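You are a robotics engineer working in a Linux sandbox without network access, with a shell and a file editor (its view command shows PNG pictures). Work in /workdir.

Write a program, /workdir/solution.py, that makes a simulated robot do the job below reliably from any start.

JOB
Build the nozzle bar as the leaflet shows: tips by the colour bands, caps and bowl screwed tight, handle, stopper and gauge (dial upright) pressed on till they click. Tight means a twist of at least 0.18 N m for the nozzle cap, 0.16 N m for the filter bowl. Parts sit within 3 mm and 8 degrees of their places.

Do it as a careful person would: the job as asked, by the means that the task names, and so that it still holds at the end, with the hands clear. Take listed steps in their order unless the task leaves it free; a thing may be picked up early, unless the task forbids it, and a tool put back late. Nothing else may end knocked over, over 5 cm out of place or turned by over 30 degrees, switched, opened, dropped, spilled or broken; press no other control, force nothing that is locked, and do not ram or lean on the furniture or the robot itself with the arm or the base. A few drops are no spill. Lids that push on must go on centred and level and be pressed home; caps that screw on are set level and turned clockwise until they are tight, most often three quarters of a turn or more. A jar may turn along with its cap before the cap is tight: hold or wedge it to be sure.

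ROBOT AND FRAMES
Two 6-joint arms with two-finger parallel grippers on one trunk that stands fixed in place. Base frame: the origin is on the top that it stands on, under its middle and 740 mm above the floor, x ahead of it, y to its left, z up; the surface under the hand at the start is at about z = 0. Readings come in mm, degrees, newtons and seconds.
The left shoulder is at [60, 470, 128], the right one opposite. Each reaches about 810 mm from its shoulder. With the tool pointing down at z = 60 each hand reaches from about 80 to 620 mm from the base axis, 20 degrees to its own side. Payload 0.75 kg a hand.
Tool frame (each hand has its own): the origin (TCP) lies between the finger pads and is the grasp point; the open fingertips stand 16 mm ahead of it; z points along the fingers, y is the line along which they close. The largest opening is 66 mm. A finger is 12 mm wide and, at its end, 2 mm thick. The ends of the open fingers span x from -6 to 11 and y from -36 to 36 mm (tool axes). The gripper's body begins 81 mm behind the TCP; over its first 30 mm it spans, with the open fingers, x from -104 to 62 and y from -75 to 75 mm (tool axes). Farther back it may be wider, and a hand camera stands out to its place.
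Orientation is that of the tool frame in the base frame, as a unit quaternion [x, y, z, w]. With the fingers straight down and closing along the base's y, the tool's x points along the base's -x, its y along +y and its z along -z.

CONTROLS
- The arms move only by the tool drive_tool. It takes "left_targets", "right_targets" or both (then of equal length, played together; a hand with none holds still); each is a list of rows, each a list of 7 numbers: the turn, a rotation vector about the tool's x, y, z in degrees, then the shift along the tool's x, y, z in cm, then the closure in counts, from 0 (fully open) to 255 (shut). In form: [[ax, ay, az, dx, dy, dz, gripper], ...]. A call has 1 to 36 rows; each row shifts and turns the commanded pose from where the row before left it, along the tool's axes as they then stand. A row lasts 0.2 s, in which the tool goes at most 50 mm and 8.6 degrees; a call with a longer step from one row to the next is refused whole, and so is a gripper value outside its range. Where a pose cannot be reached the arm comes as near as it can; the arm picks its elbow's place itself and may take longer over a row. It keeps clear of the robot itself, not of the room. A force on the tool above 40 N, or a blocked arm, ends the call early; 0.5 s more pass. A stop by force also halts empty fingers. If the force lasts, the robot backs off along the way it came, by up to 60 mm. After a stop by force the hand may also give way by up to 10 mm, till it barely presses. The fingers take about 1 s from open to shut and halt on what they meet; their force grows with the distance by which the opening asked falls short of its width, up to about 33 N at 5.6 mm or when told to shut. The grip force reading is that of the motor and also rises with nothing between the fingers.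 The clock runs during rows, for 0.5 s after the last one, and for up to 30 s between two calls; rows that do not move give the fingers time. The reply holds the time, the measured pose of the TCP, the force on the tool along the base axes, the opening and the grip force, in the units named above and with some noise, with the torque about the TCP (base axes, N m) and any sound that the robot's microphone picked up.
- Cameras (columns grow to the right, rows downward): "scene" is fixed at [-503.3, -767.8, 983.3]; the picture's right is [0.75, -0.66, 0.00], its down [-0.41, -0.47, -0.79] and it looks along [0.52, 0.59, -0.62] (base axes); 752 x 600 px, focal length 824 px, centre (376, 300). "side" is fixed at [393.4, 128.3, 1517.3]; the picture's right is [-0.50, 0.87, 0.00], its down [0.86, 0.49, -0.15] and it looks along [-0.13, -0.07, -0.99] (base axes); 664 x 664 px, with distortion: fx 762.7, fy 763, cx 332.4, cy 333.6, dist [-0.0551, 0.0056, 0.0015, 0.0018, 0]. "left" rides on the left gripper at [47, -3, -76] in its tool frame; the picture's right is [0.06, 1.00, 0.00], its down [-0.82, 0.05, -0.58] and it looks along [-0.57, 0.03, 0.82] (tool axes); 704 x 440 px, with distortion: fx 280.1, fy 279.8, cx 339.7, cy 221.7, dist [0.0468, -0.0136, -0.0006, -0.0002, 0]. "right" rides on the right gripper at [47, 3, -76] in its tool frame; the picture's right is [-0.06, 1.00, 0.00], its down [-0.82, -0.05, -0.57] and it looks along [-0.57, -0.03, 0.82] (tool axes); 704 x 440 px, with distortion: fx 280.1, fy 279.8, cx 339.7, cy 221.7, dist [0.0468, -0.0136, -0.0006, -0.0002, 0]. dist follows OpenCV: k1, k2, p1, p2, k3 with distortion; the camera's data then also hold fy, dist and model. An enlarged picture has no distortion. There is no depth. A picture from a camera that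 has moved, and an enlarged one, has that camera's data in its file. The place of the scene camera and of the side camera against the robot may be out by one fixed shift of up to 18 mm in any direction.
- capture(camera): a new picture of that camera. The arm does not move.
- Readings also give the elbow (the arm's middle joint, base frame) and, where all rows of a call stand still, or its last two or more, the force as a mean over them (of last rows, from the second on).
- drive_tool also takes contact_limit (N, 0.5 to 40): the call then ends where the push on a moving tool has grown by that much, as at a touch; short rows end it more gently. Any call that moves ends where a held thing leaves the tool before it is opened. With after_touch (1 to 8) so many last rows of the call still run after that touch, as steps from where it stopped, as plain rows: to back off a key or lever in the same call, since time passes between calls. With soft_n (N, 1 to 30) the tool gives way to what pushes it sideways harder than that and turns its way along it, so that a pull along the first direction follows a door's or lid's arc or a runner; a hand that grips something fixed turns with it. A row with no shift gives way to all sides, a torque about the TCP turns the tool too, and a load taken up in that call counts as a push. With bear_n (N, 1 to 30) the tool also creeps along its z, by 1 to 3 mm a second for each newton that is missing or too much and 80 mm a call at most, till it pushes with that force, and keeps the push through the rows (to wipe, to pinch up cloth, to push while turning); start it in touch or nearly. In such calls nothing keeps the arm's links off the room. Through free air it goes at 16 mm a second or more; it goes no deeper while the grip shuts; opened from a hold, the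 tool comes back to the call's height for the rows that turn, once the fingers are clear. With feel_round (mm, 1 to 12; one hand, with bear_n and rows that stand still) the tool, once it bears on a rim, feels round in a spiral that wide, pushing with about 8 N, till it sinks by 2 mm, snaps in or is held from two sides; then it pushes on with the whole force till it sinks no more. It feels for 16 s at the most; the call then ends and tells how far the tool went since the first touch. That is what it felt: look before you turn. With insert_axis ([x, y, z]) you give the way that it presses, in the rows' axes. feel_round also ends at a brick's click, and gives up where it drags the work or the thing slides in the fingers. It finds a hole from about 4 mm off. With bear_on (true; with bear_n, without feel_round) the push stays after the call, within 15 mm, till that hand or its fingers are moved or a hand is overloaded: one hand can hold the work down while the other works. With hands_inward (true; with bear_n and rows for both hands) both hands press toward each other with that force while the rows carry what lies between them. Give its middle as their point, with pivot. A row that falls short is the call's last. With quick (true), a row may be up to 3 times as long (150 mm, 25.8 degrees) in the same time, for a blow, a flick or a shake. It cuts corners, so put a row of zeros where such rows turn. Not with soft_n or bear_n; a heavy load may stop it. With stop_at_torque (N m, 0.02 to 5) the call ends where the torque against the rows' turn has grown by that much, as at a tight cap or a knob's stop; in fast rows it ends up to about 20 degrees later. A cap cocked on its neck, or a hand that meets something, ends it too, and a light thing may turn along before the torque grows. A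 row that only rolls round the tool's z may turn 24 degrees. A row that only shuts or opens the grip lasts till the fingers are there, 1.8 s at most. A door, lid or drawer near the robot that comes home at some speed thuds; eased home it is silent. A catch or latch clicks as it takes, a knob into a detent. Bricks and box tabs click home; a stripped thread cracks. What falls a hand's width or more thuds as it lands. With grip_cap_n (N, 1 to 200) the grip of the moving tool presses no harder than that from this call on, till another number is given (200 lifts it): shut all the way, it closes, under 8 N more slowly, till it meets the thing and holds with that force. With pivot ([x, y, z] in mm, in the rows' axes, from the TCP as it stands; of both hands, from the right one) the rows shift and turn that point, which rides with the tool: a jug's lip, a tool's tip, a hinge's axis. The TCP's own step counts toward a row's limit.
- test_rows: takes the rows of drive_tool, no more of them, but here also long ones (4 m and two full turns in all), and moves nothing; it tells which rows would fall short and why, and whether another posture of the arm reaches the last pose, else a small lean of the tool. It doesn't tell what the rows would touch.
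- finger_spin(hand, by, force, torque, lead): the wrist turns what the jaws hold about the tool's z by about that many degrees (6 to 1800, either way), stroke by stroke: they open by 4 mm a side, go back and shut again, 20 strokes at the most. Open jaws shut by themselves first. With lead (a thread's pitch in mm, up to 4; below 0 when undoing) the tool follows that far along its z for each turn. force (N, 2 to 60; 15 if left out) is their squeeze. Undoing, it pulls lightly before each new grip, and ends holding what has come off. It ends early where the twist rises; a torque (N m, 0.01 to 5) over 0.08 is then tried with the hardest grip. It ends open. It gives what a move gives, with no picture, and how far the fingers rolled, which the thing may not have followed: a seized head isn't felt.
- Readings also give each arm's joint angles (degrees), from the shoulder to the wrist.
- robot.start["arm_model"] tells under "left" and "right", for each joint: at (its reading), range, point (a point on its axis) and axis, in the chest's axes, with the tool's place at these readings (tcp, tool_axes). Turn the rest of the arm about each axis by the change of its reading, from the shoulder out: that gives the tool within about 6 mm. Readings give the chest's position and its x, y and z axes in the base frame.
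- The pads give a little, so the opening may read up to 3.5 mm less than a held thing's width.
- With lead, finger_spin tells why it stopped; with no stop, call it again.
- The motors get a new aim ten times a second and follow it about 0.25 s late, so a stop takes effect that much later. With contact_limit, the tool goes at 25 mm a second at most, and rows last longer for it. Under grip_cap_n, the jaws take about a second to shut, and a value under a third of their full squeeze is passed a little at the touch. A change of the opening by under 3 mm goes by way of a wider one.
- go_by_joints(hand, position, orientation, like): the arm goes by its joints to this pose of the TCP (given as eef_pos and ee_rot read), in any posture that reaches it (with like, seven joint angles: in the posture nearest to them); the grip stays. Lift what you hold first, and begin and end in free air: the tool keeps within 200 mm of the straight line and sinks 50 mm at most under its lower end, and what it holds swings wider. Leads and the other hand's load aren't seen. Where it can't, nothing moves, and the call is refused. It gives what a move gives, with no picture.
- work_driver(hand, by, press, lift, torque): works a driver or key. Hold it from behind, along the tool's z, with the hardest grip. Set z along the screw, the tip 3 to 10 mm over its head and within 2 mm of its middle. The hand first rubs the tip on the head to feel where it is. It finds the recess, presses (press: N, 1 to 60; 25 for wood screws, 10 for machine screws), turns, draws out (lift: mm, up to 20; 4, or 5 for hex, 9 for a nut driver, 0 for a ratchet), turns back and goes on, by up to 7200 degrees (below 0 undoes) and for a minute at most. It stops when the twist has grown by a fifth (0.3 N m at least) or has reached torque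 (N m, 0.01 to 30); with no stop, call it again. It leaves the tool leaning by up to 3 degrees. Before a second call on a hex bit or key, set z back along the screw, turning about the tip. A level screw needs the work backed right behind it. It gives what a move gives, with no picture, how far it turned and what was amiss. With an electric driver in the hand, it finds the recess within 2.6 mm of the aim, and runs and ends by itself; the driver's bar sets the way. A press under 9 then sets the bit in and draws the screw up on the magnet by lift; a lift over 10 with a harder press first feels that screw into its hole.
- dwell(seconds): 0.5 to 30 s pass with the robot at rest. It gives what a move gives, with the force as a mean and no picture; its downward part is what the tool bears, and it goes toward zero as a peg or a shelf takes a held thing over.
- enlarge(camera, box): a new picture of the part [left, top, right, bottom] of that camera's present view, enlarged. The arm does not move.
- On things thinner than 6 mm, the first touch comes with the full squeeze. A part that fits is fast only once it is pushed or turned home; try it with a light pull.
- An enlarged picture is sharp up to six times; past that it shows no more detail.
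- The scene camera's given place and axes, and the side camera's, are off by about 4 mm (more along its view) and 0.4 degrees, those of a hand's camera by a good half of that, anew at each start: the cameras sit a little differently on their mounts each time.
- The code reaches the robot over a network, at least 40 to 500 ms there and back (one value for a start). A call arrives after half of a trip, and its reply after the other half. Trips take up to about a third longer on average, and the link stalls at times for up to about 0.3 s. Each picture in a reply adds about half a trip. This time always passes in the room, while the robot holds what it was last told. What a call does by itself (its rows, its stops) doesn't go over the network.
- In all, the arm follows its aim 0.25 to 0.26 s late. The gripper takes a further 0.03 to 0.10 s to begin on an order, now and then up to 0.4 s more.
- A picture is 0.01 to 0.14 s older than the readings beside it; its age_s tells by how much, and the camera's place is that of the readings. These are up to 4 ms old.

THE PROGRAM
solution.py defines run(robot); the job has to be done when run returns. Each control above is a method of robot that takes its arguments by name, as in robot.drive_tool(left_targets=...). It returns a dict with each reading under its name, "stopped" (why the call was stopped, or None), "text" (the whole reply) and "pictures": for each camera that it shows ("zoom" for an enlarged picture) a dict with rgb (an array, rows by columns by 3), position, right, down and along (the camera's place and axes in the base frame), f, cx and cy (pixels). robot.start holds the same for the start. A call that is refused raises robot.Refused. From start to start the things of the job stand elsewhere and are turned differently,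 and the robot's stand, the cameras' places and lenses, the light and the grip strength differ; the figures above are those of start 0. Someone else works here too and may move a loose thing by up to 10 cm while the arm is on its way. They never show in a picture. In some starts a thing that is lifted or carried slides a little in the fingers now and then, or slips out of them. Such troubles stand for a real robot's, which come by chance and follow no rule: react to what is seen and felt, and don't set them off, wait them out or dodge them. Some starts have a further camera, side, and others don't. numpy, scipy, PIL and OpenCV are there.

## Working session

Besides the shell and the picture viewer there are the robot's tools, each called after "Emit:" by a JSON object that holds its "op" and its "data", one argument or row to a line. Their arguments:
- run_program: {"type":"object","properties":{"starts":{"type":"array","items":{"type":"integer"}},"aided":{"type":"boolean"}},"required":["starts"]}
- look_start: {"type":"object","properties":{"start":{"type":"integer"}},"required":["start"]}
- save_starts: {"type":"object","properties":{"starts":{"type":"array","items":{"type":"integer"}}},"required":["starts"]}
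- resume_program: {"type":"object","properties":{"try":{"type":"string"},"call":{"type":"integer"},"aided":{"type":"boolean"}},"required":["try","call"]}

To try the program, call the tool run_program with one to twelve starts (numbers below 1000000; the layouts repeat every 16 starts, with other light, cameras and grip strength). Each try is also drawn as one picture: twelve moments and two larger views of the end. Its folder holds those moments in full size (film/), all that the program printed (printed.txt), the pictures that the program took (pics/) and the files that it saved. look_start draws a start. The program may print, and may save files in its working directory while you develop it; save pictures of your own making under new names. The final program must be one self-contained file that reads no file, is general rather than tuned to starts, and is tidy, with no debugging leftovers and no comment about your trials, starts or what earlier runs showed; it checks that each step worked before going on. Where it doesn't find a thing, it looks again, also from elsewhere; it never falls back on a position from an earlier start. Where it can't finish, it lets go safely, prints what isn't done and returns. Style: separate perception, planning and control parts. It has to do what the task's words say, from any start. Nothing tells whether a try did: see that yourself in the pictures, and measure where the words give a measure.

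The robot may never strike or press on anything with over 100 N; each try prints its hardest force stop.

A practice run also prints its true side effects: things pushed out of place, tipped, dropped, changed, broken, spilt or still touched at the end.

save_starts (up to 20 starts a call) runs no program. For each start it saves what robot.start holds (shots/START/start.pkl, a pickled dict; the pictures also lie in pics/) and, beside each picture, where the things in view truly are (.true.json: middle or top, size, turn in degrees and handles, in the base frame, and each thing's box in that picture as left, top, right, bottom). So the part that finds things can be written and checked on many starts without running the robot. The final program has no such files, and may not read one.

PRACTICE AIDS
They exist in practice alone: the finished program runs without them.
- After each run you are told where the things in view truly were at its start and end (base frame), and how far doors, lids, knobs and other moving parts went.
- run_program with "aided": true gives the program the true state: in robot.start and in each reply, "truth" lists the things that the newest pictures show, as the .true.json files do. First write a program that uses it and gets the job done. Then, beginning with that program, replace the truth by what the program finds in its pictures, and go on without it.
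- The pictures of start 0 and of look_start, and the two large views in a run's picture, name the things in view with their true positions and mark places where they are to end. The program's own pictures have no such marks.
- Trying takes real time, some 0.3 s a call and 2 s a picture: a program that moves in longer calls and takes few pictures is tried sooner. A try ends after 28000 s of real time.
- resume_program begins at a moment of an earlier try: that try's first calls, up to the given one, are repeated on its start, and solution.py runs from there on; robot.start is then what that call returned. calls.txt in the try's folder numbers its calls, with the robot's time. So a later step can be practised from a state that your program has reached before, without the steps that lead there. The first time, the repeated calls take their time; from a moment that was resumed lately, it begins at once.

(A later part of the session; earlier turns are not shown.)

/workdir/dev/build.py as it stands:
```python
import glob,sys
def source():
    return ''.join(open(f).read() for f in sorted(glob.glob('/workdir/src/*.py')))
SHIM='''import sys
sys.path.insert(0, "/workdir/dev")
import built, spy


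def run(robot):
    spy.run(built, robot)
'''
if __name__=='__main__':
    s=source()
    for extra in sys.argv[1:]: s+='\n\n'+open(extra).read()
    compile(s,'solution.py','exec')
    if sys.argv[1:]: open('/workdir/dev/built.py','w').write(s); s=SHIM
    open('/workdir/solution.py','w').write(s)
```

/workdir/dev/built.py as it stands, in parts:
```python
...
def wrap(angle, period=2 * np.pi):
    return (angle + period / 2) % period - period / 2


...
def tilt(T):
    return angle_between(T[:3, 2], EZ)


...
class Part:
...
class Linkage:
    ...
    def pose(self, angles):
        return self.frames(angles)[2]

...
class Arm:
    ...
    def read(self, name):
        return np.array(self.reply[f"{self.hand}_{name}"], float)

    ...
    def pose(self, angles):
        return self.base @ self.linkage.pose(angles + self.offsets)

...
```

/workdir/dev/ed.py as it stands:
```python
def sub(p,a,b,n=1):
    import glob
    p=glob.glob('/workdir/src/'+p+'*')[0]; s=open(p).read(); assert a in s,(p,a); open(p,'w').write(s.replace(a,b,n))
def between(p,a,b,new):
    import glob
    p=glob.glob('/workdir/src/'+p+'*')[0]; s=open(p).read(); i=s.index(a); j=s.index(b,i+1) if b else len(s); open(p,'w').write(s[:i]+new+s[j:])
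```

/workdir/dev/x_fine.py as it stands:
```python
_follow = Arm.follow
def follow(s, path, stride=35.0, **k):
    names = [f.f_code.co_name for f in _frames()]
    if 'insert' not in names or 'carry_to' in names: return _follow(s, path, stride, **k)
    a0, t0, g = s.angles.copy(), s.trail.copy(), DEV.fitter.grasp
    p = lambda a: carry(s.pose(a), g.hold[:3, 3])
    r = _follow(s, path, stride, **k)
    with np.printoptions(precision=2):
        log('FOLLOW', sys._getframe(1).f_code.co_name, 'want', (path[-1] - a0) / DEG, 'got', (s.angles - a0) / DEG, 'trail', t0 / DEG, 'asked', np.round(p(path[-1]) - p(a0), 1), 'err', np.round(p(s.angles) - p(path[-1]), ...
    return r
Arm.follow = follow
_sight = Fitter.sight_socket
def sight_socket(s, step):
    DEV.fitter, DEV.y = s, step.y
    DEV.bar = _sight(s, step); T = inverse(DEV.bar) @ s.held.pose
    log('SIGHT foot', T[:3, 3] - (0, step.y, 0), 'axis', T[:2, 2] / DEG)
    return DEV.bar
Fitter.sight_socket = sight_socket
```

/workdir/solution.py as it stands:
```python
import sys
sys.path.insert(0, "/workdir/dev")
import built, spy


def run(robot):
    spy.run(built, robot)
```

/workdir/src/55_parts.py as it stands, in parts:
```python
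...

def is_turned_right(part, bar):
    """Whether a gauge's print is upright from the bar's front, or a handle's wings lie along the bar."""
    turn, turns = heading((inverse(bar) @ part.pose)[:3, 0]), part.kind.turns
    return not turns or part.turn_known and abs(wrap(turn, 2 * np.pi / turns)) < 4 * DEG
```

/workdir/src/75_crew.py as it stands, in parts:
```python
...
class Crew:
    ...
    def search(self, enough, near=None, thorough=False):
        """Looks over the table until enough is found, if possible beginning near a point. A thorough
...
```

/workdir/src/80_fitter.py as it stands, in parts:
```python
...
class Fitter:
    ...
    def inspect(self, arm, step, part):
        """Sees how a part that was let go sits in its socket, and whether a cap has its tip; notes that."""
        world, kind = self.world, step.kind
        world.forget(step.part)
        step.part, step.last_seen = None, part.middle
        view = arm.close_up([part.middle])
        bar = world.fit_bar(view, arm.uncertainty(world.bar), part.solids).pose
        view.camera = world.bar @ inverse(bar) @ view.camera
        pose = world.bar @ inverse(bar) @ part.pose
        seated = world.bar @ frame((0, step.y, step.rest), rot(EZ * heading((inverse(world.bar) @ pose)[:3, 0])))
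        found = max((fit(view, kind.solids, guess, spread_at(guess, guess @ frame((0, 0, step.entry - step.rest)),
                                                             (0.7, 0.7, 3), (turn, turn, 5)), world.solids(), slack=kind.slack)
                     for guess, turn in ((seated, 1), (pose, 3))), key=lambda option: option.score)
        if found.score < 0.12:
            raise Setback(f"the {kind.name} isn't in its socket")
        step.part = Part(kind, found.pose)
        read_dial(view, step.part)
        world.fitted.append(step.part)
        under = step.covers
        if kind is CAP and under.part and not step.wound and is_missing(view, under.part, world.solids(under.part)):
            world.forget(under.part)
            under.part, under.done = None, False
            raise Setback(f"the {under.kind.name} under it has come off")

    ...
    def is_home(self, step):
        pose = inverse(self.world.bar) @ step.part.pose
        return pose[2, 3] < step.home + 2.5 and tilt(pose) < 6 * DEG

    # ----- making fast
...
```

```bash
cd /workdir; sed -n 1425,1490p runs/036_start139/log.txt | cut -c1-260; grep -n "HANDLE" src/30_models.py | head; sed -n 1,170p src/30_models.py
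```

```text
[816 1456]   => approach (valve handle@[150.2  77.5   1.7] t0.9 y45.5, G(left lean1 w22 o37 c0.1))
[816 1456]  close_in valve handle@[150.2  77.5   1.7] t0.9 y45.5 G(left lean1 w22 o37 c0.1)
[819 1461]   fit 446_pinpoint score 0.28 n 243 chg [-0.1  0.3  0.   0.6  0.  -0.1]
[819 1461]   settle miss [-1.   0.8 -4.6] F [ 0.  -0.8  1. ] 
[820 1464]    settle miss [-0.4  0.4  0.4] F [-0.1 -0.1  0.6] 
[820 1464]   reach_down True miss [-0.4  0.4  0.4] F [-0.1 -0.1  0.6] 
[821 1465]   grip F [-0.5 -2.4  5.4] z 19.4 open 20.8    
[821 1465]   => close_in valve handle@[149.9  77.6   1.7] t1.5 y45.4
[823 1467]   fit 447_see_load score 0.36 n 264 chg [ 0.2  0.1 -0.1  0.3 -0.3  0.2]
[823 1467]   fit 448_see_load score 0.38 n 260 chg [ 0.3  0.2 -0.1  0.6 -0.6  0.2]
[823 1467]   fit 449_see_load score 0.32 n 303 chg [ 0.  -0.   0.   0.1 -0.5 -0.1]
[823 1467]  see_load hold [ 2.8  0.2 17.8] t178.8 y89.6 
[823 1467] choose_placing P(True [415.5 134.9  67. ] t0.0 y1.5 c0.4) 
[823 1467] insert valve handle [415.5 134.9  67. ] t0.0 y1.5
[823 1467]  move left [415.4 132.5 110.4] t178.8 y91.1 valve handle@[ 2.8  0.2 17.8] t178.8 y89.6
[825 1472]   fit 450_see_load score 0.27 n 264 chg [ 0.   0.   0.1 -0.3 -0.1 -0.3]
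[825 1472]   fit 451_see_load score 0.27 n 264 chg [ 0.  -0.   0.1 -0.5 -0.2 -0.3]
[825 1472]  see_load hold [ 2.8  0.3 17.7] t179.1 y89.9 
[825 1472]  fit 452_sight_socket score 0.34 n 180 chg [-0.4  0.4  0.3  0.1 -0.1 -0.3]
[826 1472]  fit 453_sight_socket score 0.35 n 163 chg [-0.   0.4  0.   0.1 -0.1 -0.2]
[826 1472]  fit 454_sight_socket score 0.34 n 174 chg [-0.3  0.1  0.2  0.1 -0.  -0.1]
[826 1472]  SIGHT foot [-2.4 -1.7 91. ] axis [0.5 1.2]
[827 1474]   FOLLOW settle want [ 0.18  1.01  0.68 -1.2  -1.19  0.43] got [ 0.32  1.42  0.2  -1.2  -0.69  0.49] trail [-0.24  0.67  0.4   0.15 -0.09 -0.12] asked [  2.4   1.8 -12.5] err [-0.9 -1.  -1.2] foot [-0.9 -1.  77.3] F [-0.3 -0.6  1.4]
[828 1475]   FOLLOW trim want [ 0.    0.    0.   -0.35 -0.    0.15] got [ 0.01  0.06  0.01 -0.31 -0.11  0.02] trail [ 0.09  0.26  0.4  -0.15 -0.09  0.06] asked [0.9 1.  0. ] err [ 0.  -0.4 -0.6] foot [ 0.  -0.4 76.7] F [ 0.7 -0.7  0.5]
[828 1475]  settle miss [-0.   0.4  1.8] F [ 0.7 -0.7  0.5] 
[829 1475]   fit 455_see_load score 0.29 n 265 chg [ 0.   0.   0.1  0.  -0.1 -0. ]
[829 1475]   fit 456_see_load score 0.29 n 264 chg [ 0.   0.   0.1 -0.  -0.1 -0. ]
[829 1475]  see_load hold [ 2.8  0.3 17.6] t179.0 y89.9 
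[829 1475]  fit 457_sight_socket score 0.35 n 223 chg [-0.4  0.2  0.9 -0.   0.1 -0.1]
[830 1475]  fit 458_sight_socket score 0.32 n 204 chg [-0.1 -0.2  0.3  0.  -0.  -0.1]
[830 1475]  fit 459_sight_socket score 0.35 n 221 chg [-0.3  0.2  0.2 -0.   0.1 -0.1]
[830 1475]  SIGHT foot [ 0.2 -0.1 76.9] axis [-0.1 -0.7]
[830 1475]  settle miss [-0.2  0.1  1.6] F [ 0.7 -0.7  0.5] 
[831 1479] SAID drive_tool: heard: snap
[831 1479]  FOLLOW trim want [ 0.    1.17  0.    0.   -0.28 -0.  ] got [ 0.05  1.41  0.11 -0.2  -0.46  0.09] trail [ 0.08  0.2   0.39 -0.15  0.02  0.12] asked [ -0.1   0.1 -10.4] err [ 0.2  0.3 -2.6] foot [ 0.4  0.3 63.9] F [-2.9  2.5  2.9]
[832 1479]   fit 460_see_load score 0.31 n 242 chg [ 0.2 -0.2 -0.5 -0.4 -0.6 -8.6]
[832 1479]   fit 461_see_load score 0.30 n 243 chg [ 0.3 -0.2 -0.6 -0.6 -0.8 -8.7]
[832 1479]  see_load hold [ 2.7  0.5 18.1] t178.9 y98.5 
[832 1479]  fit 462_sight_socket score 0.33 n 254 chg [ 0.   0.4  1.3 -0.2  0.2 -0.1]
[833 1479]  fit 463_sight_socket score 0.32 n 186 chg [ 0.2  0.1  0.1  0.1 -0.1 -0.1]
[833 1479]  fit 464_sight_socket score 0.34 n 255 chg [-0.2  0.1  0.3 -0.   0.1 -0.1]
[833 1479]  SIGHT foot [ 0.2 -0.  63.4] axis [-0.  -1.1]
[833 1479]  => insert True
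[833 1479] release
[835 1483]  => release valve handle@[416.3 135.1  63.9] t1.2 y-7.5
[835 1483] inspect left valve handle valve handle@[416.3 135.1  63.9] t1.2 y-7.5
[836 1483]  fit 465_inspect score 0.36 n 268 chg [-0.   0.7  0.9 -0.1  0.1 -0.1]
[836 1483]  fit 466_inspect score 0.33 n 218 chg [-0.1 -0.2 -4.   1.1  0.3 -0.1]
[836 1483]  fit 467_inspect score 0.34 n 210 chg [-0.5  0.4 -0.4  0.7  0.5 -0. ]
[836 1483] ==== ADVANCE stopper try 1
[836 1483] pick stopper@[352.7  54.    0.2] t0.2 y0.0 stopper
[836 1483]  approach stopper@[352.7  54.    0.2] t0.2 y0.0 function
[836 1483]   choose_grasp G(right lean6 w19 o34 c0.9) 
[836 1483]   move left [290. 440. 260.] t180.0 y180.0
[837 1489]   move right [350.6  50.5  81.2] t174.0 y-119.1 None
[838 1494]    BEHIND ['move', 'travel'] [ 0.2  2.4 11.3] F [0.9 0.2 0.9] 
[840 1495]   fit 468_calibrated_picture score 0.28 n 388 chg [ 0.5 -0.  -0.1 -0.   0.1  0.2]
[840 1495]   stock 469 0.9s 5 new [] lost []
[841 1495]   examine 470 stopper@[353.   54.1  -0.9] t1.1 y-0.0 moved [0.2 0.2 0.3] 
[841 1495]   choose_grasp G(right lean3 w19 o34 c0.9) 
[841 1495]   => approach (stopper@[353.   54.1  -0.9] t1.1 y-0.0, G(right lean3 w19 o34 c0.9))
[841 1495]  close_in stopper@[353.   54.1  -0.9] t1.1 y-0.0 G(right lean3 w19 o34 c0.9)
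[844 1502]   fit 471_pinpoint score 0.49 n 148 chg [ 0.  -0.1 -0.2 -0.  -0.2 -0.4]
[845 1504]   settle miss [-1.  -0.1  0. ] F [-0.1 -0.4  1.4] 
[846 1506]    settle miss [0.  0.1 0.3] F [0.3 0.4 1.3] 
[846 1506]   reach_down True miss [0.  0.1 0.3] F [0.3 0.4 1.3] 
134:HANDLE = Kind("valve handle", "red", [
147:KINDS = [STRAINER, *TIPS.values(), CAP, SCREEN, BOWL, HANDLE, GAUGE, STOPPER]
148:HANDLE_SPAN = 55.0
# ======================================================================================
# Models of the things
# ======================================================================================

# The bar's axes: origin on the table under its middle, y along it to the filter, z up.
BEAM_HALF, BEAM_YS, BEAM_FOOT, BAR_TOP = 16.1, (-263.4, 277.5), 19.5, 50.0
NECK_YS, NECK_TOP = (105.0, 35.0, -35.0, -105.0), 78.0
FILTER_Y, FILTER_TOP = 245.0, 70.0
STEM_Y, STEM_FOOT, STEM_TOP = 170.0, 64.0, 78.5
GAUGE_Y, STOPPER_Y, PORT_TOP = -175.0, -240.0, 66.7
BRACKET_YS = (-207.4, 205.0)


def bar_solids(bands):
    """The bare bar with these colours of the bands."""
    def post(y, *profile):
        return Lathe(*profile, at=frame((0, y, 0)))

    top = BAR_TOP
    solids = [
        rounded_beam(BEAM_HALF, BEAM_YS, (BEAM_FOOT, top), 4, "grey"),
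        post(FILTER_Y, (0, 30), (26, 30, "grey"), (26, 56, "grey"), (19.9, 56, "grey"),
             (19.9, FILTER_TOP - 1.2, "grey"), (19, FILTER_TOP - 0.2, "grey"), (13, FILTER_TOP - 0.2, "grey"),
             (13, 56, "hole"), (0, 56, "hole")),
        post(STEM_Y, (0, top), (13, top, "grey"), (13, STEM_FOOT, "grey"), (4, STEM_FOOT, "grey"),
             (4, STEM_TOP - 1, "steel"), (3, STEM_TOP, "steel"), (0, STEM_TOP, "steel")),
        Lathe((0, 277.5), (7.8, 277.5, "brass"), (7.8, 309, "brass"), (0, 309, "brass"),
              at=frame((0, 0, 35), rot(-EX * np.pi / 2)))]
    for y, (half, *zs) in itertools.product(BRACKET_YS, ((39, 0, 4), (17.5, 4, BEAM_FOOT - 0.1))):
        solids.append(box((-half, half), (y - 11, y + 11), zs, "grey"))
    for y, colour in zip(NECK_YS, bands):
        solids.append(rounded_beam(BEAM_HALF + 0.05, (y - 14.6, y + 14.6), (BEAM_FOOT - 0.05, top + 0.05), 4, colour))
        solids.append(post(y, (0, top), (10.8, top, "grey"), (10.8, NECK_TOP - 1, "grey"),
                           (10.1, NECK_TOP - 0.3, "grey"), (7.5, NECK_TOP - 0.3, "grey"),
                           (7.5, top + 1, "hole"), (0, top + 1, "hole")))
    for y, radius, bore, colour in ((GAUGE_Y, 9, 4.3, "blue"), (STOPPER_Y, 11, 6.3, "red")):
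        solids.append(post(y, (0, top), (radius, top, "grey"), (radius, PORT_TOP - 2.8, "grey"),
                           (radius, PORT_TOP, colour), (bore, PORT_TOP, colour), (bore, top + 1, "hole"),
                           (0, top + 1, "hole")))
    return solids


# The rack's axes: origin on the table under its middle, y along it as on the bar.
RACK_HALF, RACK_TOP, STOPPER_POCKET_Y = (22.5, 245.5), 18.0, -55.0
POCKETS = {225: 7.4, 185: 7.4, 145: 5.4, 105: 5.4, 65: 5.4, 5: 4.4, -55: 6.4, -95: 5.4, -135: 5.4, -175: 7.4, -215: 7.4}
RACK = [box((-RACK_HALF[0], RACK_HALF[0]), (-RACK_HALF[1], RACK_HALF[1]), (0, RACK_TOP), "white"),
        *[Lathe((0, 0), (radius, 0, "pocket"), (radius, 0.1, "pocket"), (0, 0.1, "pocket"), at=frame((0, y, RACK_TOP)))
          for y, radius in POCKETS.items()]]

# The leaflet's axes: origin at the middle of its lower edge, y along that, leaning toward x.
LEAFLET_HALF, LEAFLET_LENGTH = 212.0, 305.0
LEAFLET_UP = np.array([np.sin(30 * DEG), 0, np.cos(30 * DEG)])
LEAFLET = [Block([corner + y * EY for corner in (0 * EX, LEAFLET_UP * LEAFLET_LENGTH, 200 * EX)
                  for y in (-LEAFLET_HALF, LEAFLET_HALF)], "white")]


def pillar(radius, height, at):
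    return Lathe((0, 0), (radius, 0, "finger"), (radius, height, "finger"), (0, height, "finger"), at=at)


# The robot's trunk and the pedestals of its arms, in its base frame.
ARM_FEET = ((60, 470, 0), (60, -470, 0))
TRUNK = pillar(26, 700, frame((0, 0, 90), rot(-EY * 19 * DEG)))
ROBOT = [pillar(48, 30, frame()), pillar(38, 105, frame()), TRUNK,
         *[pillar(radius, height, frame(foot)) for foot in ARM_FEET for radius, height in ((104, 22), (62, 165))]]


def finger_solids(opening, *sections):
    """Both fingers in the tool's axes; a section is (z, least and most x, least and most y)."""
    return [Block([(x, side * (opening / 2 + y), z) for z, xs, ys in pair for x in xs for y in ys], "finger")
            for side in (-1, 1) for pair in zip(sections, sections[1:])]


FULL_OPENING = 66.0
FINGER_TIP = (14.2, (-0.55, 9.4), (-0.4, 1.3))
FINGER_OUTLINE = (FINGER_TIP, (-26.8, (-15.8, 11.7), (3.8, 35.6)))
FINGER_BULK = (FINGER_TIP, (-27, (-16, 18), (3.5, 20)), (-64, (-34, 34), (5, 27)))
# The pads reach beyond what shows of the fingers.
PAD_END, PAD_XS = 16.7, (-5.5, 10.0)


@dataclass(eq=False)
class Kind:
    """A kind of part. Its axes: origin at the middle of its foot, z up when it is in place."""
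    name: str
    paint: str  # by which it is spotted
    solids: list
    tilts: tuple  # at which it can rest on the table, in degrees about its y
    width: float  # between the fingers
    pinch: float  # the height on its axis at which it is gripped
    pad: tuple  # where that point lies in the tool's axes
    turns: int = 0  # how many ways round are right for it; 0 for any
    pocket: float = 6.0  # the height of its foot when it stands in the rack
    slack: float = 0.25  # how far its true outline may be from the model's
    contrast: float = 1.0  # how well its paint stands out from the table
    deepest: float = -np.inf  # the height on its axis above which the fingers clear a flange

    def __post_init__(self):
        self.corners = np.vstack([solid.corners for solid in self.solids])
        self.height = self.corners[:, 2].max()
        self.middle = self.height / 2 * EZ
        self.reach = np.linalg.norm(self.corners - self.middle, axis=1).max()
        self.flip = frame(2 * self.middle, rot(EY * np.pi))

    def resting(self, tilt_deg, turn):
        """A pose in which it rests on the table with its middle over the origin."""
        R = rot(EZ * turn) @ rot(EY * tilt_deg * DEG)
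        return frame((*-(R @ self.middle)[:2], -(self.corners @ R[2]).min()), R)


def nozzle_tip(paint):
    return Kind(f"{paint} tip", paint, [Lathe(
        (0, 0), (5, 0, paint), (5, 6, paint), (9.9, 6, paint), (9.9, 8.8, paint), (6.7, 8.8, paint),
        (6.6, 19.5, paint), (4.15, 25, paint), (1.1, 25, paint), (0, 25, "hole"))],
        tilts=(0, 105, 51), width=13.3, pinch=17.5, pad=(2.5, 0, 12.5), pocket=12, deepest=10.6)


TIPS = {paint: nozzle_tip(paint) for paint in ("blue", "yellow", "red")}
FLANGE_WIDTH, FLANGE_HEIGHT = 19.8, 7.4  # where a tip is gripped if the fingers come from its foot
STRAINER = Kind("strainer", "green", [Lathe(
    (0, 0), (6.2, 0, "mesh"), (6.9, 0.7, "mesh"), (6.9, 24, "mesh"), (9.8, 24, "green"), (9.8, 32, "green"),
    (5.4, 32, "green"), (5.4, 24, "green"), (0, 24, "grey"))],
    tilts=(0, 84, 180), width=19.6, pinch=28, pad=(2.5, 0, 11.2))
CAP = Kind("nozzle cap", "black", [Lathe(
    (0, 20), (11.3, 20, "dark"), (11.3, 0, "dark"), (15.6, 0, "black"), (15.6, 22.6, "black"),
    (14.2, 24, "black"), (7, 24, "black"), (7, 20, "dark"), (0, 20, "dark"))],
    tilts=(0, 90, 180), width=32, pinch=14, pad=(0.5, 0, 8.2), slack=0.5)
SCREEN = Kind("filter screen", "orange", [Lathe(
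    (0, 0), (10.5, 0, "orange"), (12, 1.5, "orange"), (12, 5, "orange"), (12, 53, "mesh"),
    (12, 56.5, "orange"), (10.5, 58, "orange"), (0, 58, "orange"))],
    tilts=(0, 90), width=24, pinch=47, pad=(1.5, 0, 7.2))
BOWL = Kind("filter bowl", "glass", [Lathe((0, 0), (24.6, 0, "glass"), (24.6, 60, "glass"), (0, 60, "glass"))],
            tilts=(0, 90, 180), width=49.3, pinch=45, pad=(0.5, 0, 5.2), slack=0.5, contrast=0.5)
HANDLE = Kind("valve handle", "red", [
    Lathe((0, 13), (4.3, 13, "bore"), (4.3, 0, "bore"), (11, 0, "red"), (11, 16, "red"), (0, 16, "red")),
    *[rounded_beam(5.3, ys, (0.3, 15.9), 1.5, "red") for ys in ((-27.5, -8), (8, 27.5))]],
    tilts=(0, 90, 180), width=22, pinch=9, pad=(2, 0, 9.7), turns=2)
GAUGE = Kind("pressure gauge", "black", [Lathe(
    (0, 0), (3.3, 0, "brass"), (4, 0.7, "brass"), (4, 12, "brass"), (7, 12, "brass"), (7, 22, "brass"),
    (22, 22, "black"), (22, 40, "black"), (19.6, 40, "black"), (0, 40, "white"))],
    tilts=(0, 50, 90, 180), width=44, pinch=31, pad=(1.5, 0, 7.2), turns=1)
STOPPER = Kind("stopper", "white", [Lathe(
    (0, 0), (5, 0, "plug"), (6, 1, "plug"), (6, 12, "plug"), (9.5, 12, "plug"), (9.5, 26.3, "knob"),
    (7.9, 28, "knob"), (0, 28, "plug"))],
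    tilts=(0, 90, 180), width=19, pinch=22, pad=(2, 0, 9.2))
STOPPER_POCKET = frame((0, STOPPER_POCKET_Y, STOPPER.pocket))
KINDS = [STRAINER, *TIPS.values(), CAP, SCREEN, BOWL, HANDLE, GAUGE, STOPPER]
HANDLE_SPAN = 55.0


@dataclass(eq=False)
class Part:
    kind: Kind
    pose: np.ndarray
    seen_from: float = np.inf  # the distance of the nearest camera that has seen it there
    dial_read: bool = False

    @property
    def turn_known(self):
        return self.kind is not GAUGE or self.dial_read

    @property
    def middle(self):
        return carry(self.pose, self.kind.middle)

    @property
    def solids(self):
        return placed(self.kind.solids, self.pose)
```

```bash
cd /workdir; ls; ls runs/036_start139 | grep -v -E '^(o|f|ck)[0-9]' ; cat > dev/t_yaw.py <<'EOF'
import re,glob,sys
for f in sorted(glob.glob('/workdir/runs/03[0-9]_*/log.txt')+glob.glob('/workdir/runs/02[5-9]_*/log.txt')):
    L=open(f).read().split('\n')
    out=[]
    for l in L:
        m=re.search(r'=> release (valve handle|pressure gauge)@\[(.*?)\] t([\d.]+) y([-\d.]+)',l)
        if m:
            z=float(m.group(2).split()[2])
            if z>45: out.append(f"{m.group(1)[:1]}:z{z:.0f} y{m.group(4)}")
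        m=re.search(r'insert (valve handle) \[.*\] t[\d.]+ y([-\d.]+)',l)
        if m: out.append(f"[ins y{m.group(2)}]")
        m=re.search(r'heard: (snap|pop)',l)
        if m: out.append(m.group(1))
    print(f.split('/')[3], ' '.join(out))
EOF
python3 dev/t_yaw.py | cut -c1-230
```

```text
dev
pics
runs
shots
solution.py
src
src_bak_025
src_bak_026
src_bak_030
src_bak_032
src_bak_033
src_bak_035
start0
calls.txt
film
film.png
log.txt
pics
printed.txt
solution.py
025_start48 
025_start49 
025_start51 
025_start52 
026_start54 [ins y1.5] v:z63 y1.3 [ins y1.5] snap pop v:z64 y1.6 [ins y1.5] snap v:z64 y0.8 snap pop snap pop snap pop snap p:z54 y1.5
026_start59 [ins y0.0] snap v:z64 y0.2 snap snap p:z55 y-0.1
026_start61 [ins y180.0] snap v:z64 y-179.8 snap pop snap pop snap pop snap p:z55 y0.1
027_start61 
028_start61 
029_start61 
030_start66 [ins y0.0] snap pop v:z65 y-0.2 snap pop [ins y0.0] [ins y0.0] v:z65 y0.4 [ins y0.0] snap v:z65 y0.1 snap snap p:z54 y0.1
030_start67 [ins y1.5] snap v:z64 y0.8 snap snap pop snap p:z54 y1.6
030_start68 [ins y178.5] snap v:z64 y178.5 snap snap p:z55 y-1.4
030_start71 [ins y180.0] snap pop v:z64 y179.8 snap pop [ins y180.0] snap v:z64 y179.8 snap pop snap snap p:z55 y0.4 pop p:z55 y11.2 pop snap p:z54 y0.3
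030_start72 [ins y0.0] snap v:z64 y-0.2 snap p:z56 y-0.1 p:z54 y3.2 pop snap p:z55 y-0.1
030_start74 [ins y0.0] [ins y0.0] snap v:z64 y0.3 snap snap p:z55 y-0.4
030_start76 [ins y0.0] v:z64 y-0.0 [ins y0.0] snap v:z64 y-0.1 snap p:z55 y-0.3
030_start79 [ins y0.0] snap v:z64 y-0.2 snap snap p:z55 y0.2
031_start66 [ins y0.0] snap v:z65 y-0.4
031_start68 [ins y178.5] snap v:z64 y178.7
031_start72 [ins y0.0] snap v:z64 y-0.2
031_start74 [ins y0.0] snap v:z64 y0.1
032_start80 [ins y0.0] snap pop v:z64 y-0.3 snap pop [ins y0.0] snap v:z64 y-0.2 snap snap p:z55 y0.0
032_start83 [ins y0.0] snap pop v:z64 y0.2 snap pop [ins y0.0] snap v:z64 y-0.5 snap snap p:z55 y-0.1
032_start86 [ins y0.0] snap v:z64 y0.1 snap snap p:z54 y0.0
032_start88 [ins y0.0] [ins y0.0] snap v:z64 y-0.4 snap snap p:z56 y-1.1
032_start91 [ins y0.0] [ins y0.0] [ins y0.0] snap v:z64 y-0.2 snap snap p:z55 y-0.1
032_start92 [ins y0.0] snap v:z64 y-0.1 snap snap p:z55 y0.3
032_start93 [ins y0.0] snap v:z64 y-0.0 snap snap p:z54 y0.5
032_start94 [ins y178.5] snap v:z65 y178.9 snap p:z55 y-1.4
034_start112 [ins y0.0] snap v:z64 y-0.3 snap pop snap snap p:z55 y-0.4
034_start114 [ins y0.0] snap v:z65 y-0.5 snap snap p:z55 y0.2
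034_start116 [ins y0.0] snap pop v:z64 y-0.4 snap pop [ins y0.0] snap v:z64 y0.1 snap snap p:z55 y0.3
034_start117 [ins y0.0] snap v:z64 y-0.4 snap snap p:z55 y-0.2
034_start119 [ins y180.0] snap v:z64 y179.4 snap snap p:z54 y-0.0
034_start121 [ins y180.0] snap v:z64 y179.8 snap snap p:z55 y-0.1
034_start122 [ins y-3.0] snap pop v:z65 y-3.1 [ins y-3.0] snap v:z64 y-3.1 snap snap p:z55 y-2.8
034_start125 [ins y0.0] snap v:z64 y-0.3 snap snap p:z55 y0.3
034_start126 [ins y180.0] v:z71 y-179.5 snap v:z64 y-179.3 snap snap p:z55 y0.1
034_start127 [ins y0.0] snap v:z64 y-0.3 snap snap p:z54 y0.1
035_start200 [ins y0.0] snap v:z64 y0.1 snap p:z56 y0.3 snap p:z54 y0.4
035_start202 [ins y0.0] snap v:z64 y-0.3 snap snap pop snap p:z56 y0.2
035_start203 v:z75 y-139.5 snap p:z56 y-1.8 snap p:z55 y-2.1 [ins y178.5] snap v:z65 y178.1
035_start204 [ins y-1.5] snap v:z64 y-1.7 snap snap p:z55 y-1.8
035_start205 [ins y0.0] snap v:z65 y-0.1 snap snap p:z55 y0.1
035_start206 [ins y180.0] [ins y180.0] v:z64 y176.1 snap v:z64 y176.4 snap snap p:z55 y-0.8
035_start209 [ins y0.0] snap v:z64 y-0.3 snap p:z86 y100.2 snap p:z55 y0.3
035_start210 v:z102 y177.8 [ins y-3.0] snap v:z64 y-3.5 snap snap p:z54 y-2.8
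035_start211 [ins y-1.5] v:z71 y-11.9 [ins y24.4] v:z70 y24.1 [ins y-1.5] v:z64 y-1.6 [ins y-1.5] v:z63 y-1.6 [ins y-1.5] v:z65 y-1.1 [ins y-1.5] v:z62 y-1.9 [ins y-1.5] v:z63 y-1.4 [ins y-1.5] v:z65 y-1.4 [ins y-1.5] v:z64 y-1.6 
035_start214 [ins y0.0] snap v:z64 y-0.5 snap snap p:z54 y0.1
036_start129 [ins y0.0] snap v:z64 y-0.5 snap
036_start130 [ins y-1.5] snap v:z64 y-1.7 snap snap p:z54 y-1.5
036_start131 [ins y-178.5] v:z64 y-178.5 snap pop [ins y-178.5] snap v:z64 y-178.6 snap snap p:z54 y1.1
036_start134 [ins y0.0] snap v:z64 y-0.1 snap snap p:z54 y0.0
036_start136 [ins y-1.5] snap pop v:z64 y-1.6 snap pop [ins y-1.5] snap v:z64 y-2.0 snap snap pop p:z58 y-2.0 snap p:z55 y-5.3
036_start139 [ins y1.5] snap v:z64 y-7.5 snap snap p:z55 y1.5
036_start140 [ins y0.0] snap v:z64 y-0.2 snap snap p:z55 y-0.2
036_start142 snap snap p:z55 y-0.2
036_start147 [ins y180.0] snap v:z64 y179.8 snap pop snap pop snap snap p:z55 y-0.1
036_start150 [ins y1.5] snap v:z64 y1.5 snap snap p:z54 y1.0
036_start155 [ins y0.0] snap v:z64 y-0.1 snap pop snap snap p:z55 y-0.0
036_start156 [ins y0.0] snap pop v:z64 y-0.6 snap pop [ins y0.0] snap v:z64 y-0.3 snap snap p:z55 y0.4
```

```bash
cd /workdir/dev; python3 - <<'EOF'
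from ed import *
sub('55','''def is_turned_right(part, bar):''','''def is_turned_right(part, bar, within=4 * DEG):''')
sub('55','''abs(wrap(turn, 2 * np.pi / turns)) < 4 * DEG''','''abs(wrap(turn, 2 * np.pi / turns)) < within''')
sub('80','''        return pose[2, 3] < step.home + 2.5 and tilt(pose) < 6 * DEG
''','''        return (pose[2, 3] < step.home + 2.5 and tilt(pose) < 6 * DEG
                and is_turned_right(step.part, self.world.bar, 6 * DEG))
''')
sub('80','''        step.part = Part(kind, found.pose)
''','''        step.part = Part(kind, found.pose, dial_read=part.dial_read)
''')
EOF
grep -n "resume" -A25 x_log.py | head -90; ls ../runs/036_start139/ck*; grep -n "ADVANCE" ../runs/036_start139/log.txt | tail -5; cat resume.txt
```

```text
131:            jobs = [(p, load(p)) for p in open('/workdir/dev/resume.txt').read().split()]
132-            path, job = min(jobs, key=lambda e: sum(np.abs(np.subtract(a.reply[a.hand + '_eef_pos'], robot.start[a.hand + '_eef_pos'])).sum() for a in e[1].crew.arms)); DEV.base = int(path[-8:-4]); del jobs
133-            if DEV.patch: DEV.patch(job)
134-            for arm in job.crew.arms: arm.note(robot.start)
135-            job.work()
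136-            print('undone', [s.name for s in job.steps if not s.done])
137-        else: _run(robot)
138-    except SystemExit: pass
139-    lines = [l.strip() for l in open('log.txt') if not l.startswith(('[', ' '))]
140-    return ' | '.join(lines)[-900:]
141-traced(Fitter, 'revisit')
142-traced(Fitter, 'reach_down', after=lambda s, a, r: [r, 'miss', a[0].miss(a[1], a[2]), 'F', a[0].read('contact_force')])
143-traced(Fitter, 'see_load', after=lambda s, a, r: ['hold', show(s.grasp.hold)])
144-traced(Turner, 'undo')
145-def _turned(s, a, r): return 'wound %.0f' % (s.wound / DEG), 'twist %.2f' % s.arm.twist, 'F', s.arm.read('contact_force'), s.arm.tool[:3, 3], 'open %.1f' % s.arm.opening, (s.arm.reply['stopped'] or '')[:40]
146-_turn = Turner.turn
147-def turn(s, angle, **k):
148-    _turn(s, angle, **k)
149-    if abs(angle) > 5 * DEG: log('turn %.0f' % (angle / DEG), *_turned(s, 0, 0))
150-    else: DEV.tw.append(round(float(s.arm.twist), 2))
151-Turner.turn = turn; DEV.tw = []
152-def _tw(s, a, r):
153-    tw, DEV.tw = DEV.tw, []; return r, 'drag %.2f' % np.median(s.drags), tw, *_turned(s, a, r)
154-traced(Turner, 'tighten', after=_tw)
155-_follow0 = Arm.follow
156-def follow(s, path, stride=35.0, **k):
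../runs/036_start139/ck0043.pkl
../runs/036_start139/ck0078.pkl
../runs/036_start139/ck0126.pkl
../runs/036_start139/ck0154.pkl
../runs/036_start139/ck0180.pkl
../runs/036_start139/ck0213.pkl
../runs/036_start139/ck0233.pkl
../runs/036_start139/ck0261.pkl
../runs/036_start139/ck0286.pkl
../runs/036_start139/ck0317.pkl
../runs/036_start139/ck0346.pkl
../runs/036_start139/ck0392.pkl
../runs/036_start139/ck0439.pkl
../runs/036_start139/ck0485.pkl
../runs/036_start139/ck0515.pkl
../runs/036_start139/ck0552.pkl
../runs/036_start139/ck0579.pkl
../runs/036_start139/ck0615.pkl
../runs/036_start139/ck0635.pkl
../runs/036_start139/ck0657.pkl
../runs/036_start139/ck0687.pkl
../runs/036_start139/ck0750.pkl
../runs/036_start139/ck0786.pkl
../runs/036_start139/ck0811.pkl
../runs/036_start139/ck0836.pkl
../runs/036_start139/ck0869.pkl
../runs/036_start139/ck0896.pkl
1380:[786 1392] ==== ADVANCE valve handle try 1
1415:[811 1444] ==== ADVANCE valve handle try 2
1474:[836 1483] ==== ADVANCE stopper try 1
1537:[869 1539] ==== ADVANCE stopper try 2
1595:[896 1574] ==== ADVANCE pressure gauge try 1
/workdir/runs/028_start61/ck0216.pkl
```

```bash
cd /workdir/dev; echo /workdir/runs/036_start139/ck0811.pkl > resume.txt; python3 build.py x_log.py x_fine.py; sed -n 120,132p x_log.py; sed -n 808,816p ../runs/036_start139/calls.txt | cut -c1-150
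```

```text
def advance(s, step):
    dump(s, 'ck%s.pkl' % _tag()); log('==== ADVANCE', step.name, 'try', step.tries)
    if DEV.stop and DEV.stop(s, step): raise SystemExit
    _advance(s, step)
DEV.stop = DEV.patch = None
Job.advance = advance
_run = run
def run(robot):
    DEV.spy = robot
    try:
        if robot.start.get('time_s', 0) > 0.5:
            jobs = [(p, load(p)) for p in open('/workdir/dev/resume.txt').read().split()]
            path, job = min(jobs, key=lambda e: sum(np.abs(np.subtract(a.reply[a.hand + '_eef_pos'], robot.start[a.hand + '_eef_pos'])).sum() for a in e[1].crew.arms)); DEV.base = int(path[-8:-4]); del jobs
808 1438.3 s drive_tool
809 1440.5 s drive_tool
810 1442.1 s drive_tool
811 1444.3 s drive_tool
812 1450.0 s drive_tool
813 1454.2 s drive_tool
814 1455.5 s drive_tool
815 1455.8 s capture
816 1456.7 s enlarge
```

Emit:
{"op": "resume_program", "data": {
  "try": "036_start139",
  "call": 811
}}

```text
start 139: the program ran to its end; ended at 1806 s after 253 calls; force stops 0; side effects: none; picture: runs/037_start139/film.png
truly, at the start (base frame, mm): strainer middle [165.0, 277.0, 16.0], turned -146.0 degrees; strainer middle [462.0, -157.0, 16.0], turned -76.0 degrees; strainer middle [155.0, -246.0, 16.0], turned -144.0 degrees; strainer middle [110.0, -113.0, 16.0], turned 20.0 degrees; blue nozzle tip middle [348.0, 132.0, 13.0], turned -72.0 degrees; blue nozzle tip middle [236.0, -186.0, 13.0], turned -67.0 degrees; yellow nozzle tip middle [248.0, 87.0, 8.0], turned -143.0 degrees; yellow nozzle tip middle [347.0, -120.0, 13.0], turned -137.0 degrees; filter screen middle [454.0, -49.0, 29.0], turned -5.0 degrees; nozzle cap middle [280.0, 258.0, 12.0], turned 147.0 degrees; nozzle cap middle [188.0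, 341.0, 12.0], turned -142.0 degrees; nozzle cap middle [426.0, -358.0, 12.0], turned -178.0 degrees; nozzle cap middle [396.0, -477.0, 12.0], turned 13.0 degrees; filter bowl middle [404.0, 341.0, 30.0], turned -95.0 degrees; valve handle middle [617.0, -357.0, 8.0], turned 75.0 degrees; pressure gauge middle [229.0, -29.0, 20.0], turned 178.0 degrees
truly, at the end (base frame, mm): strainer middle [420.0, 49.0, 70.0], turned 68.0 degrees; strainer middle [420.0, -160.0, 70.0], turned -74.0 degrees; strainer middle [420.0, -90.0, 70.0], turned 156.0 degrees; strainer middle [420.0, -20.0, 70.0], turned -17.0 degrees; blue nozzle tip middle [420.0, 50.0, 92.0], turned -50.0 degrees; blue nozzle tip middle [420.0, -160.0, 92.0], turned -86.0 degrees; yellow nozzle tip middle [420.0, -19.0, 92.0], turned -7.0 degrees; yellow nozzle tip middle [420.0, -90.0, 92.0], turned -171.0 degrees; filter screen middle [420.0, 189.0, 85.0], turned 81.0 degrees; nozzle cap middle [420.0, 50.0, 80.0], turned 116.0 degrees; nozzle cap middle [420.0, -20.0, 80.0], turned 54.0 degrees; nozzle cap middle [420.0, -160.0, 80.0], turned -129.0 degrees; nozzle cap middle [420.0, -90.0, 80.0], turned 90.0 degrees; filter bowl middle [420.0, 190.0, 88.0], turned -113.0 degrees; valve handle middle [420.0, 115.0, 72.0], turned 90.0 degrees; pressure gauge middle [420.0, -230.0, 74.0], turned -90.0 degrees
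16:49:31 real 431 cpu 25 {'drive_tool': '180 323s sim 362', 'capture': '21 26s sim 0', 'enlarge': '52 57s sim 0'} undone []
```

```bash
cd /workdir; grep -n -E "ADVANCE|heard|=> release|SETBACK|Setback|see_load hold" runs/037_start139/log.txt | cut -c1-170 | head -60; cat runs/037_start139/printed.txt | tail
```

```text
1:[811 1444] ==== ADVANCE valve handle try 3
22:[823 1466]  see_load hold [ 3.1  0.2 19. ] t178.5 y89.8 
28:[825 1471]  see_load hold [ 3.1  0.2 18.8] t178.9 y90.1 
39:[830 1476]  see_load hold [ 3.1  0.2 18.8] t179.0 y90.1 
48:[833 1479]  see_load hold [ 3.1  0.2 18.2] t178.8 y94.1 
55:[836 1483]  => release valve handle@[415.4 135.3  64.8] t1.8 y-2.8
60:[837 1483] ==== ADVANCE valve handle try 4
79:[847 1498]  see_load hold [ 1.7  0.2 16.8] t178.2 y87.6 
85:[849 1500]  see_load hold [ 1.7  0.2 16.7] t178.0 y87.5 
99:[857 1508]  see_load hold [ 1.8  0.2 16.6] t177.9 y87.6 
112:[864 1516]  see_load hold [ 1.8  0.2 16.6] t177.9 y87.5 
130:[877 1537]  => release valve handle@[416.4 134.6  64.9] t0.9 y1.4
135:[878 1537] ==== ADVANCE valve handle try 5
154:[889 1551]  see_load hold [ 0.2  0.2 16.3] t179.7 y89.6 
160:[891 1553]  see_load hold [ 0.2  0.2 16.3] t179.5 y89.7 
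172:[897 1559]  see_load hold [ 0.3  0.2 16.2] t179.6 y89.8 
181:[900 1562]  see_load hold [ 0.4  0.2 16. ] t179.8 y89.9 
200:[913 1583]  => release valve handle@[415.2 134.6  65.4] t1.0 y1.0
205:[914 1583] ==== ADVANCE valve handle try 6
224:[929 1603]  see_load hold [ 4.2  0.2 19.1] t177.9 y89.8 
230:[931 1605]  see_load hold [ 4.3  0.2 19. ] t177.7 y89.7 
240:[935 1609]  see_load hold [ 4.3  0.2 18.9] t177.7 y89.8 
249:[938 1612]  see_load hold [ 4.4  0.2 18.7] t177.6 y89.8 
256:[129 1615] SAID drive_tool: heard: snap
259:[942 1618]  => release valve handle@[415.6 135.1  64.1] t1.2 y1.2
264:[943 1618] ==== ADVANCE stopper try 1
285:[958 1646]  see_load hold [ 4.3  0.2 30.6] t175.5 y-133.6 
291:[960 1651]  see_load hold [ 4.4  0.3 30.7] t175.2 y-133.3 
302:[966 1658]  see_load hold [ 4.5  0.3 30.7] t175.1 y-133.3 
311:[970 1663]  see_load hold [ 4.9  0.3 30.3] t174.7 y-133.2 
318:[162 1668] SAID drive_tool: heard: snap
320:[163 1670] SAID drive_tool: heard: pop
323:[976 1673]  => release stopper@[ 427.2 -274.2   53.4] t1.2 y-34.1
328:[977 1673] ==== ADVANCE stopper try 2
342:[174 1686] SAID drive_tool: heard: snap
345:[175 1688] SAID drive_tool: heard: pop
348:[987 1688]  see_load hold [ 1.9  0.1 31.8] t179.0 y-134.3 
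354:[989 1690]  see_load hold [ 1.8  0.  31.8] t178.8 y-134.2 
361:[991 1692]  see_load hold [ 1.8  0.  31.8] t178.8 y-134.2 
366:[182 1696] SAID drive_tool: heard: snap
370:[994 1696]  see_load hold [ 2.3  0.  31.5] t179.5 y-134.2 
376:[996 1700]  => release stopper@[ 426.2 -274.9   53.4] t1.7 y-48.9
381:[997 1700] ==== ADVANCE pressure gauge try 1
406:[1010 1726]  see_load hold [ 1.9  0.1 37.4] t179.8 y-169.1 
412:[1012 1732]  see_load hold [ 2.   0.1 37.3] t179.8 y-169.0 
424:[1019 1740]  see_load hold [ 1.9  0.1 37.3] t179.8 y-168.9 
433:[1023 1745]  see_load hold [ 2.   0.2 37.3] t179.8 y-168.9 
448:[1034 1765]  => release pressure gauge@[ 426.2 -209.9   50.9] t1.1 y1.6
453:[1035 1765] ==== ADVANCE pressure gauge try 2
469:[233 1780] SAID drive_tool: heard: pop
472:[1045 1780]  see_load hold [ 1.8  0.  37.1] t179.5 y-174.1 
478:[1047 1781]  see_load hold [ 1.8  0.  37. ] t179.5 y-174.2 
489:[1053 1788]  see_load hold [ 1.8  0.  37. ] t179.5 y-174.1 
499:[1058 1794]  see_load hold [ 1.8  0.  37. ] t179.5 y-174.1 
504:[248 1796] SAID drive_tool: heard: snap
508:[1062 1802]  => release pressure gauge@[ 424.4 -210.3   54.5] t1.5 y1.5
16:49:31 real 431 cpu 25 {'drive_tool': '180 323s sim 362', 'capture': '21 26s sim 0', 'enlarge': '52 57s sim 0'} undone []
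```

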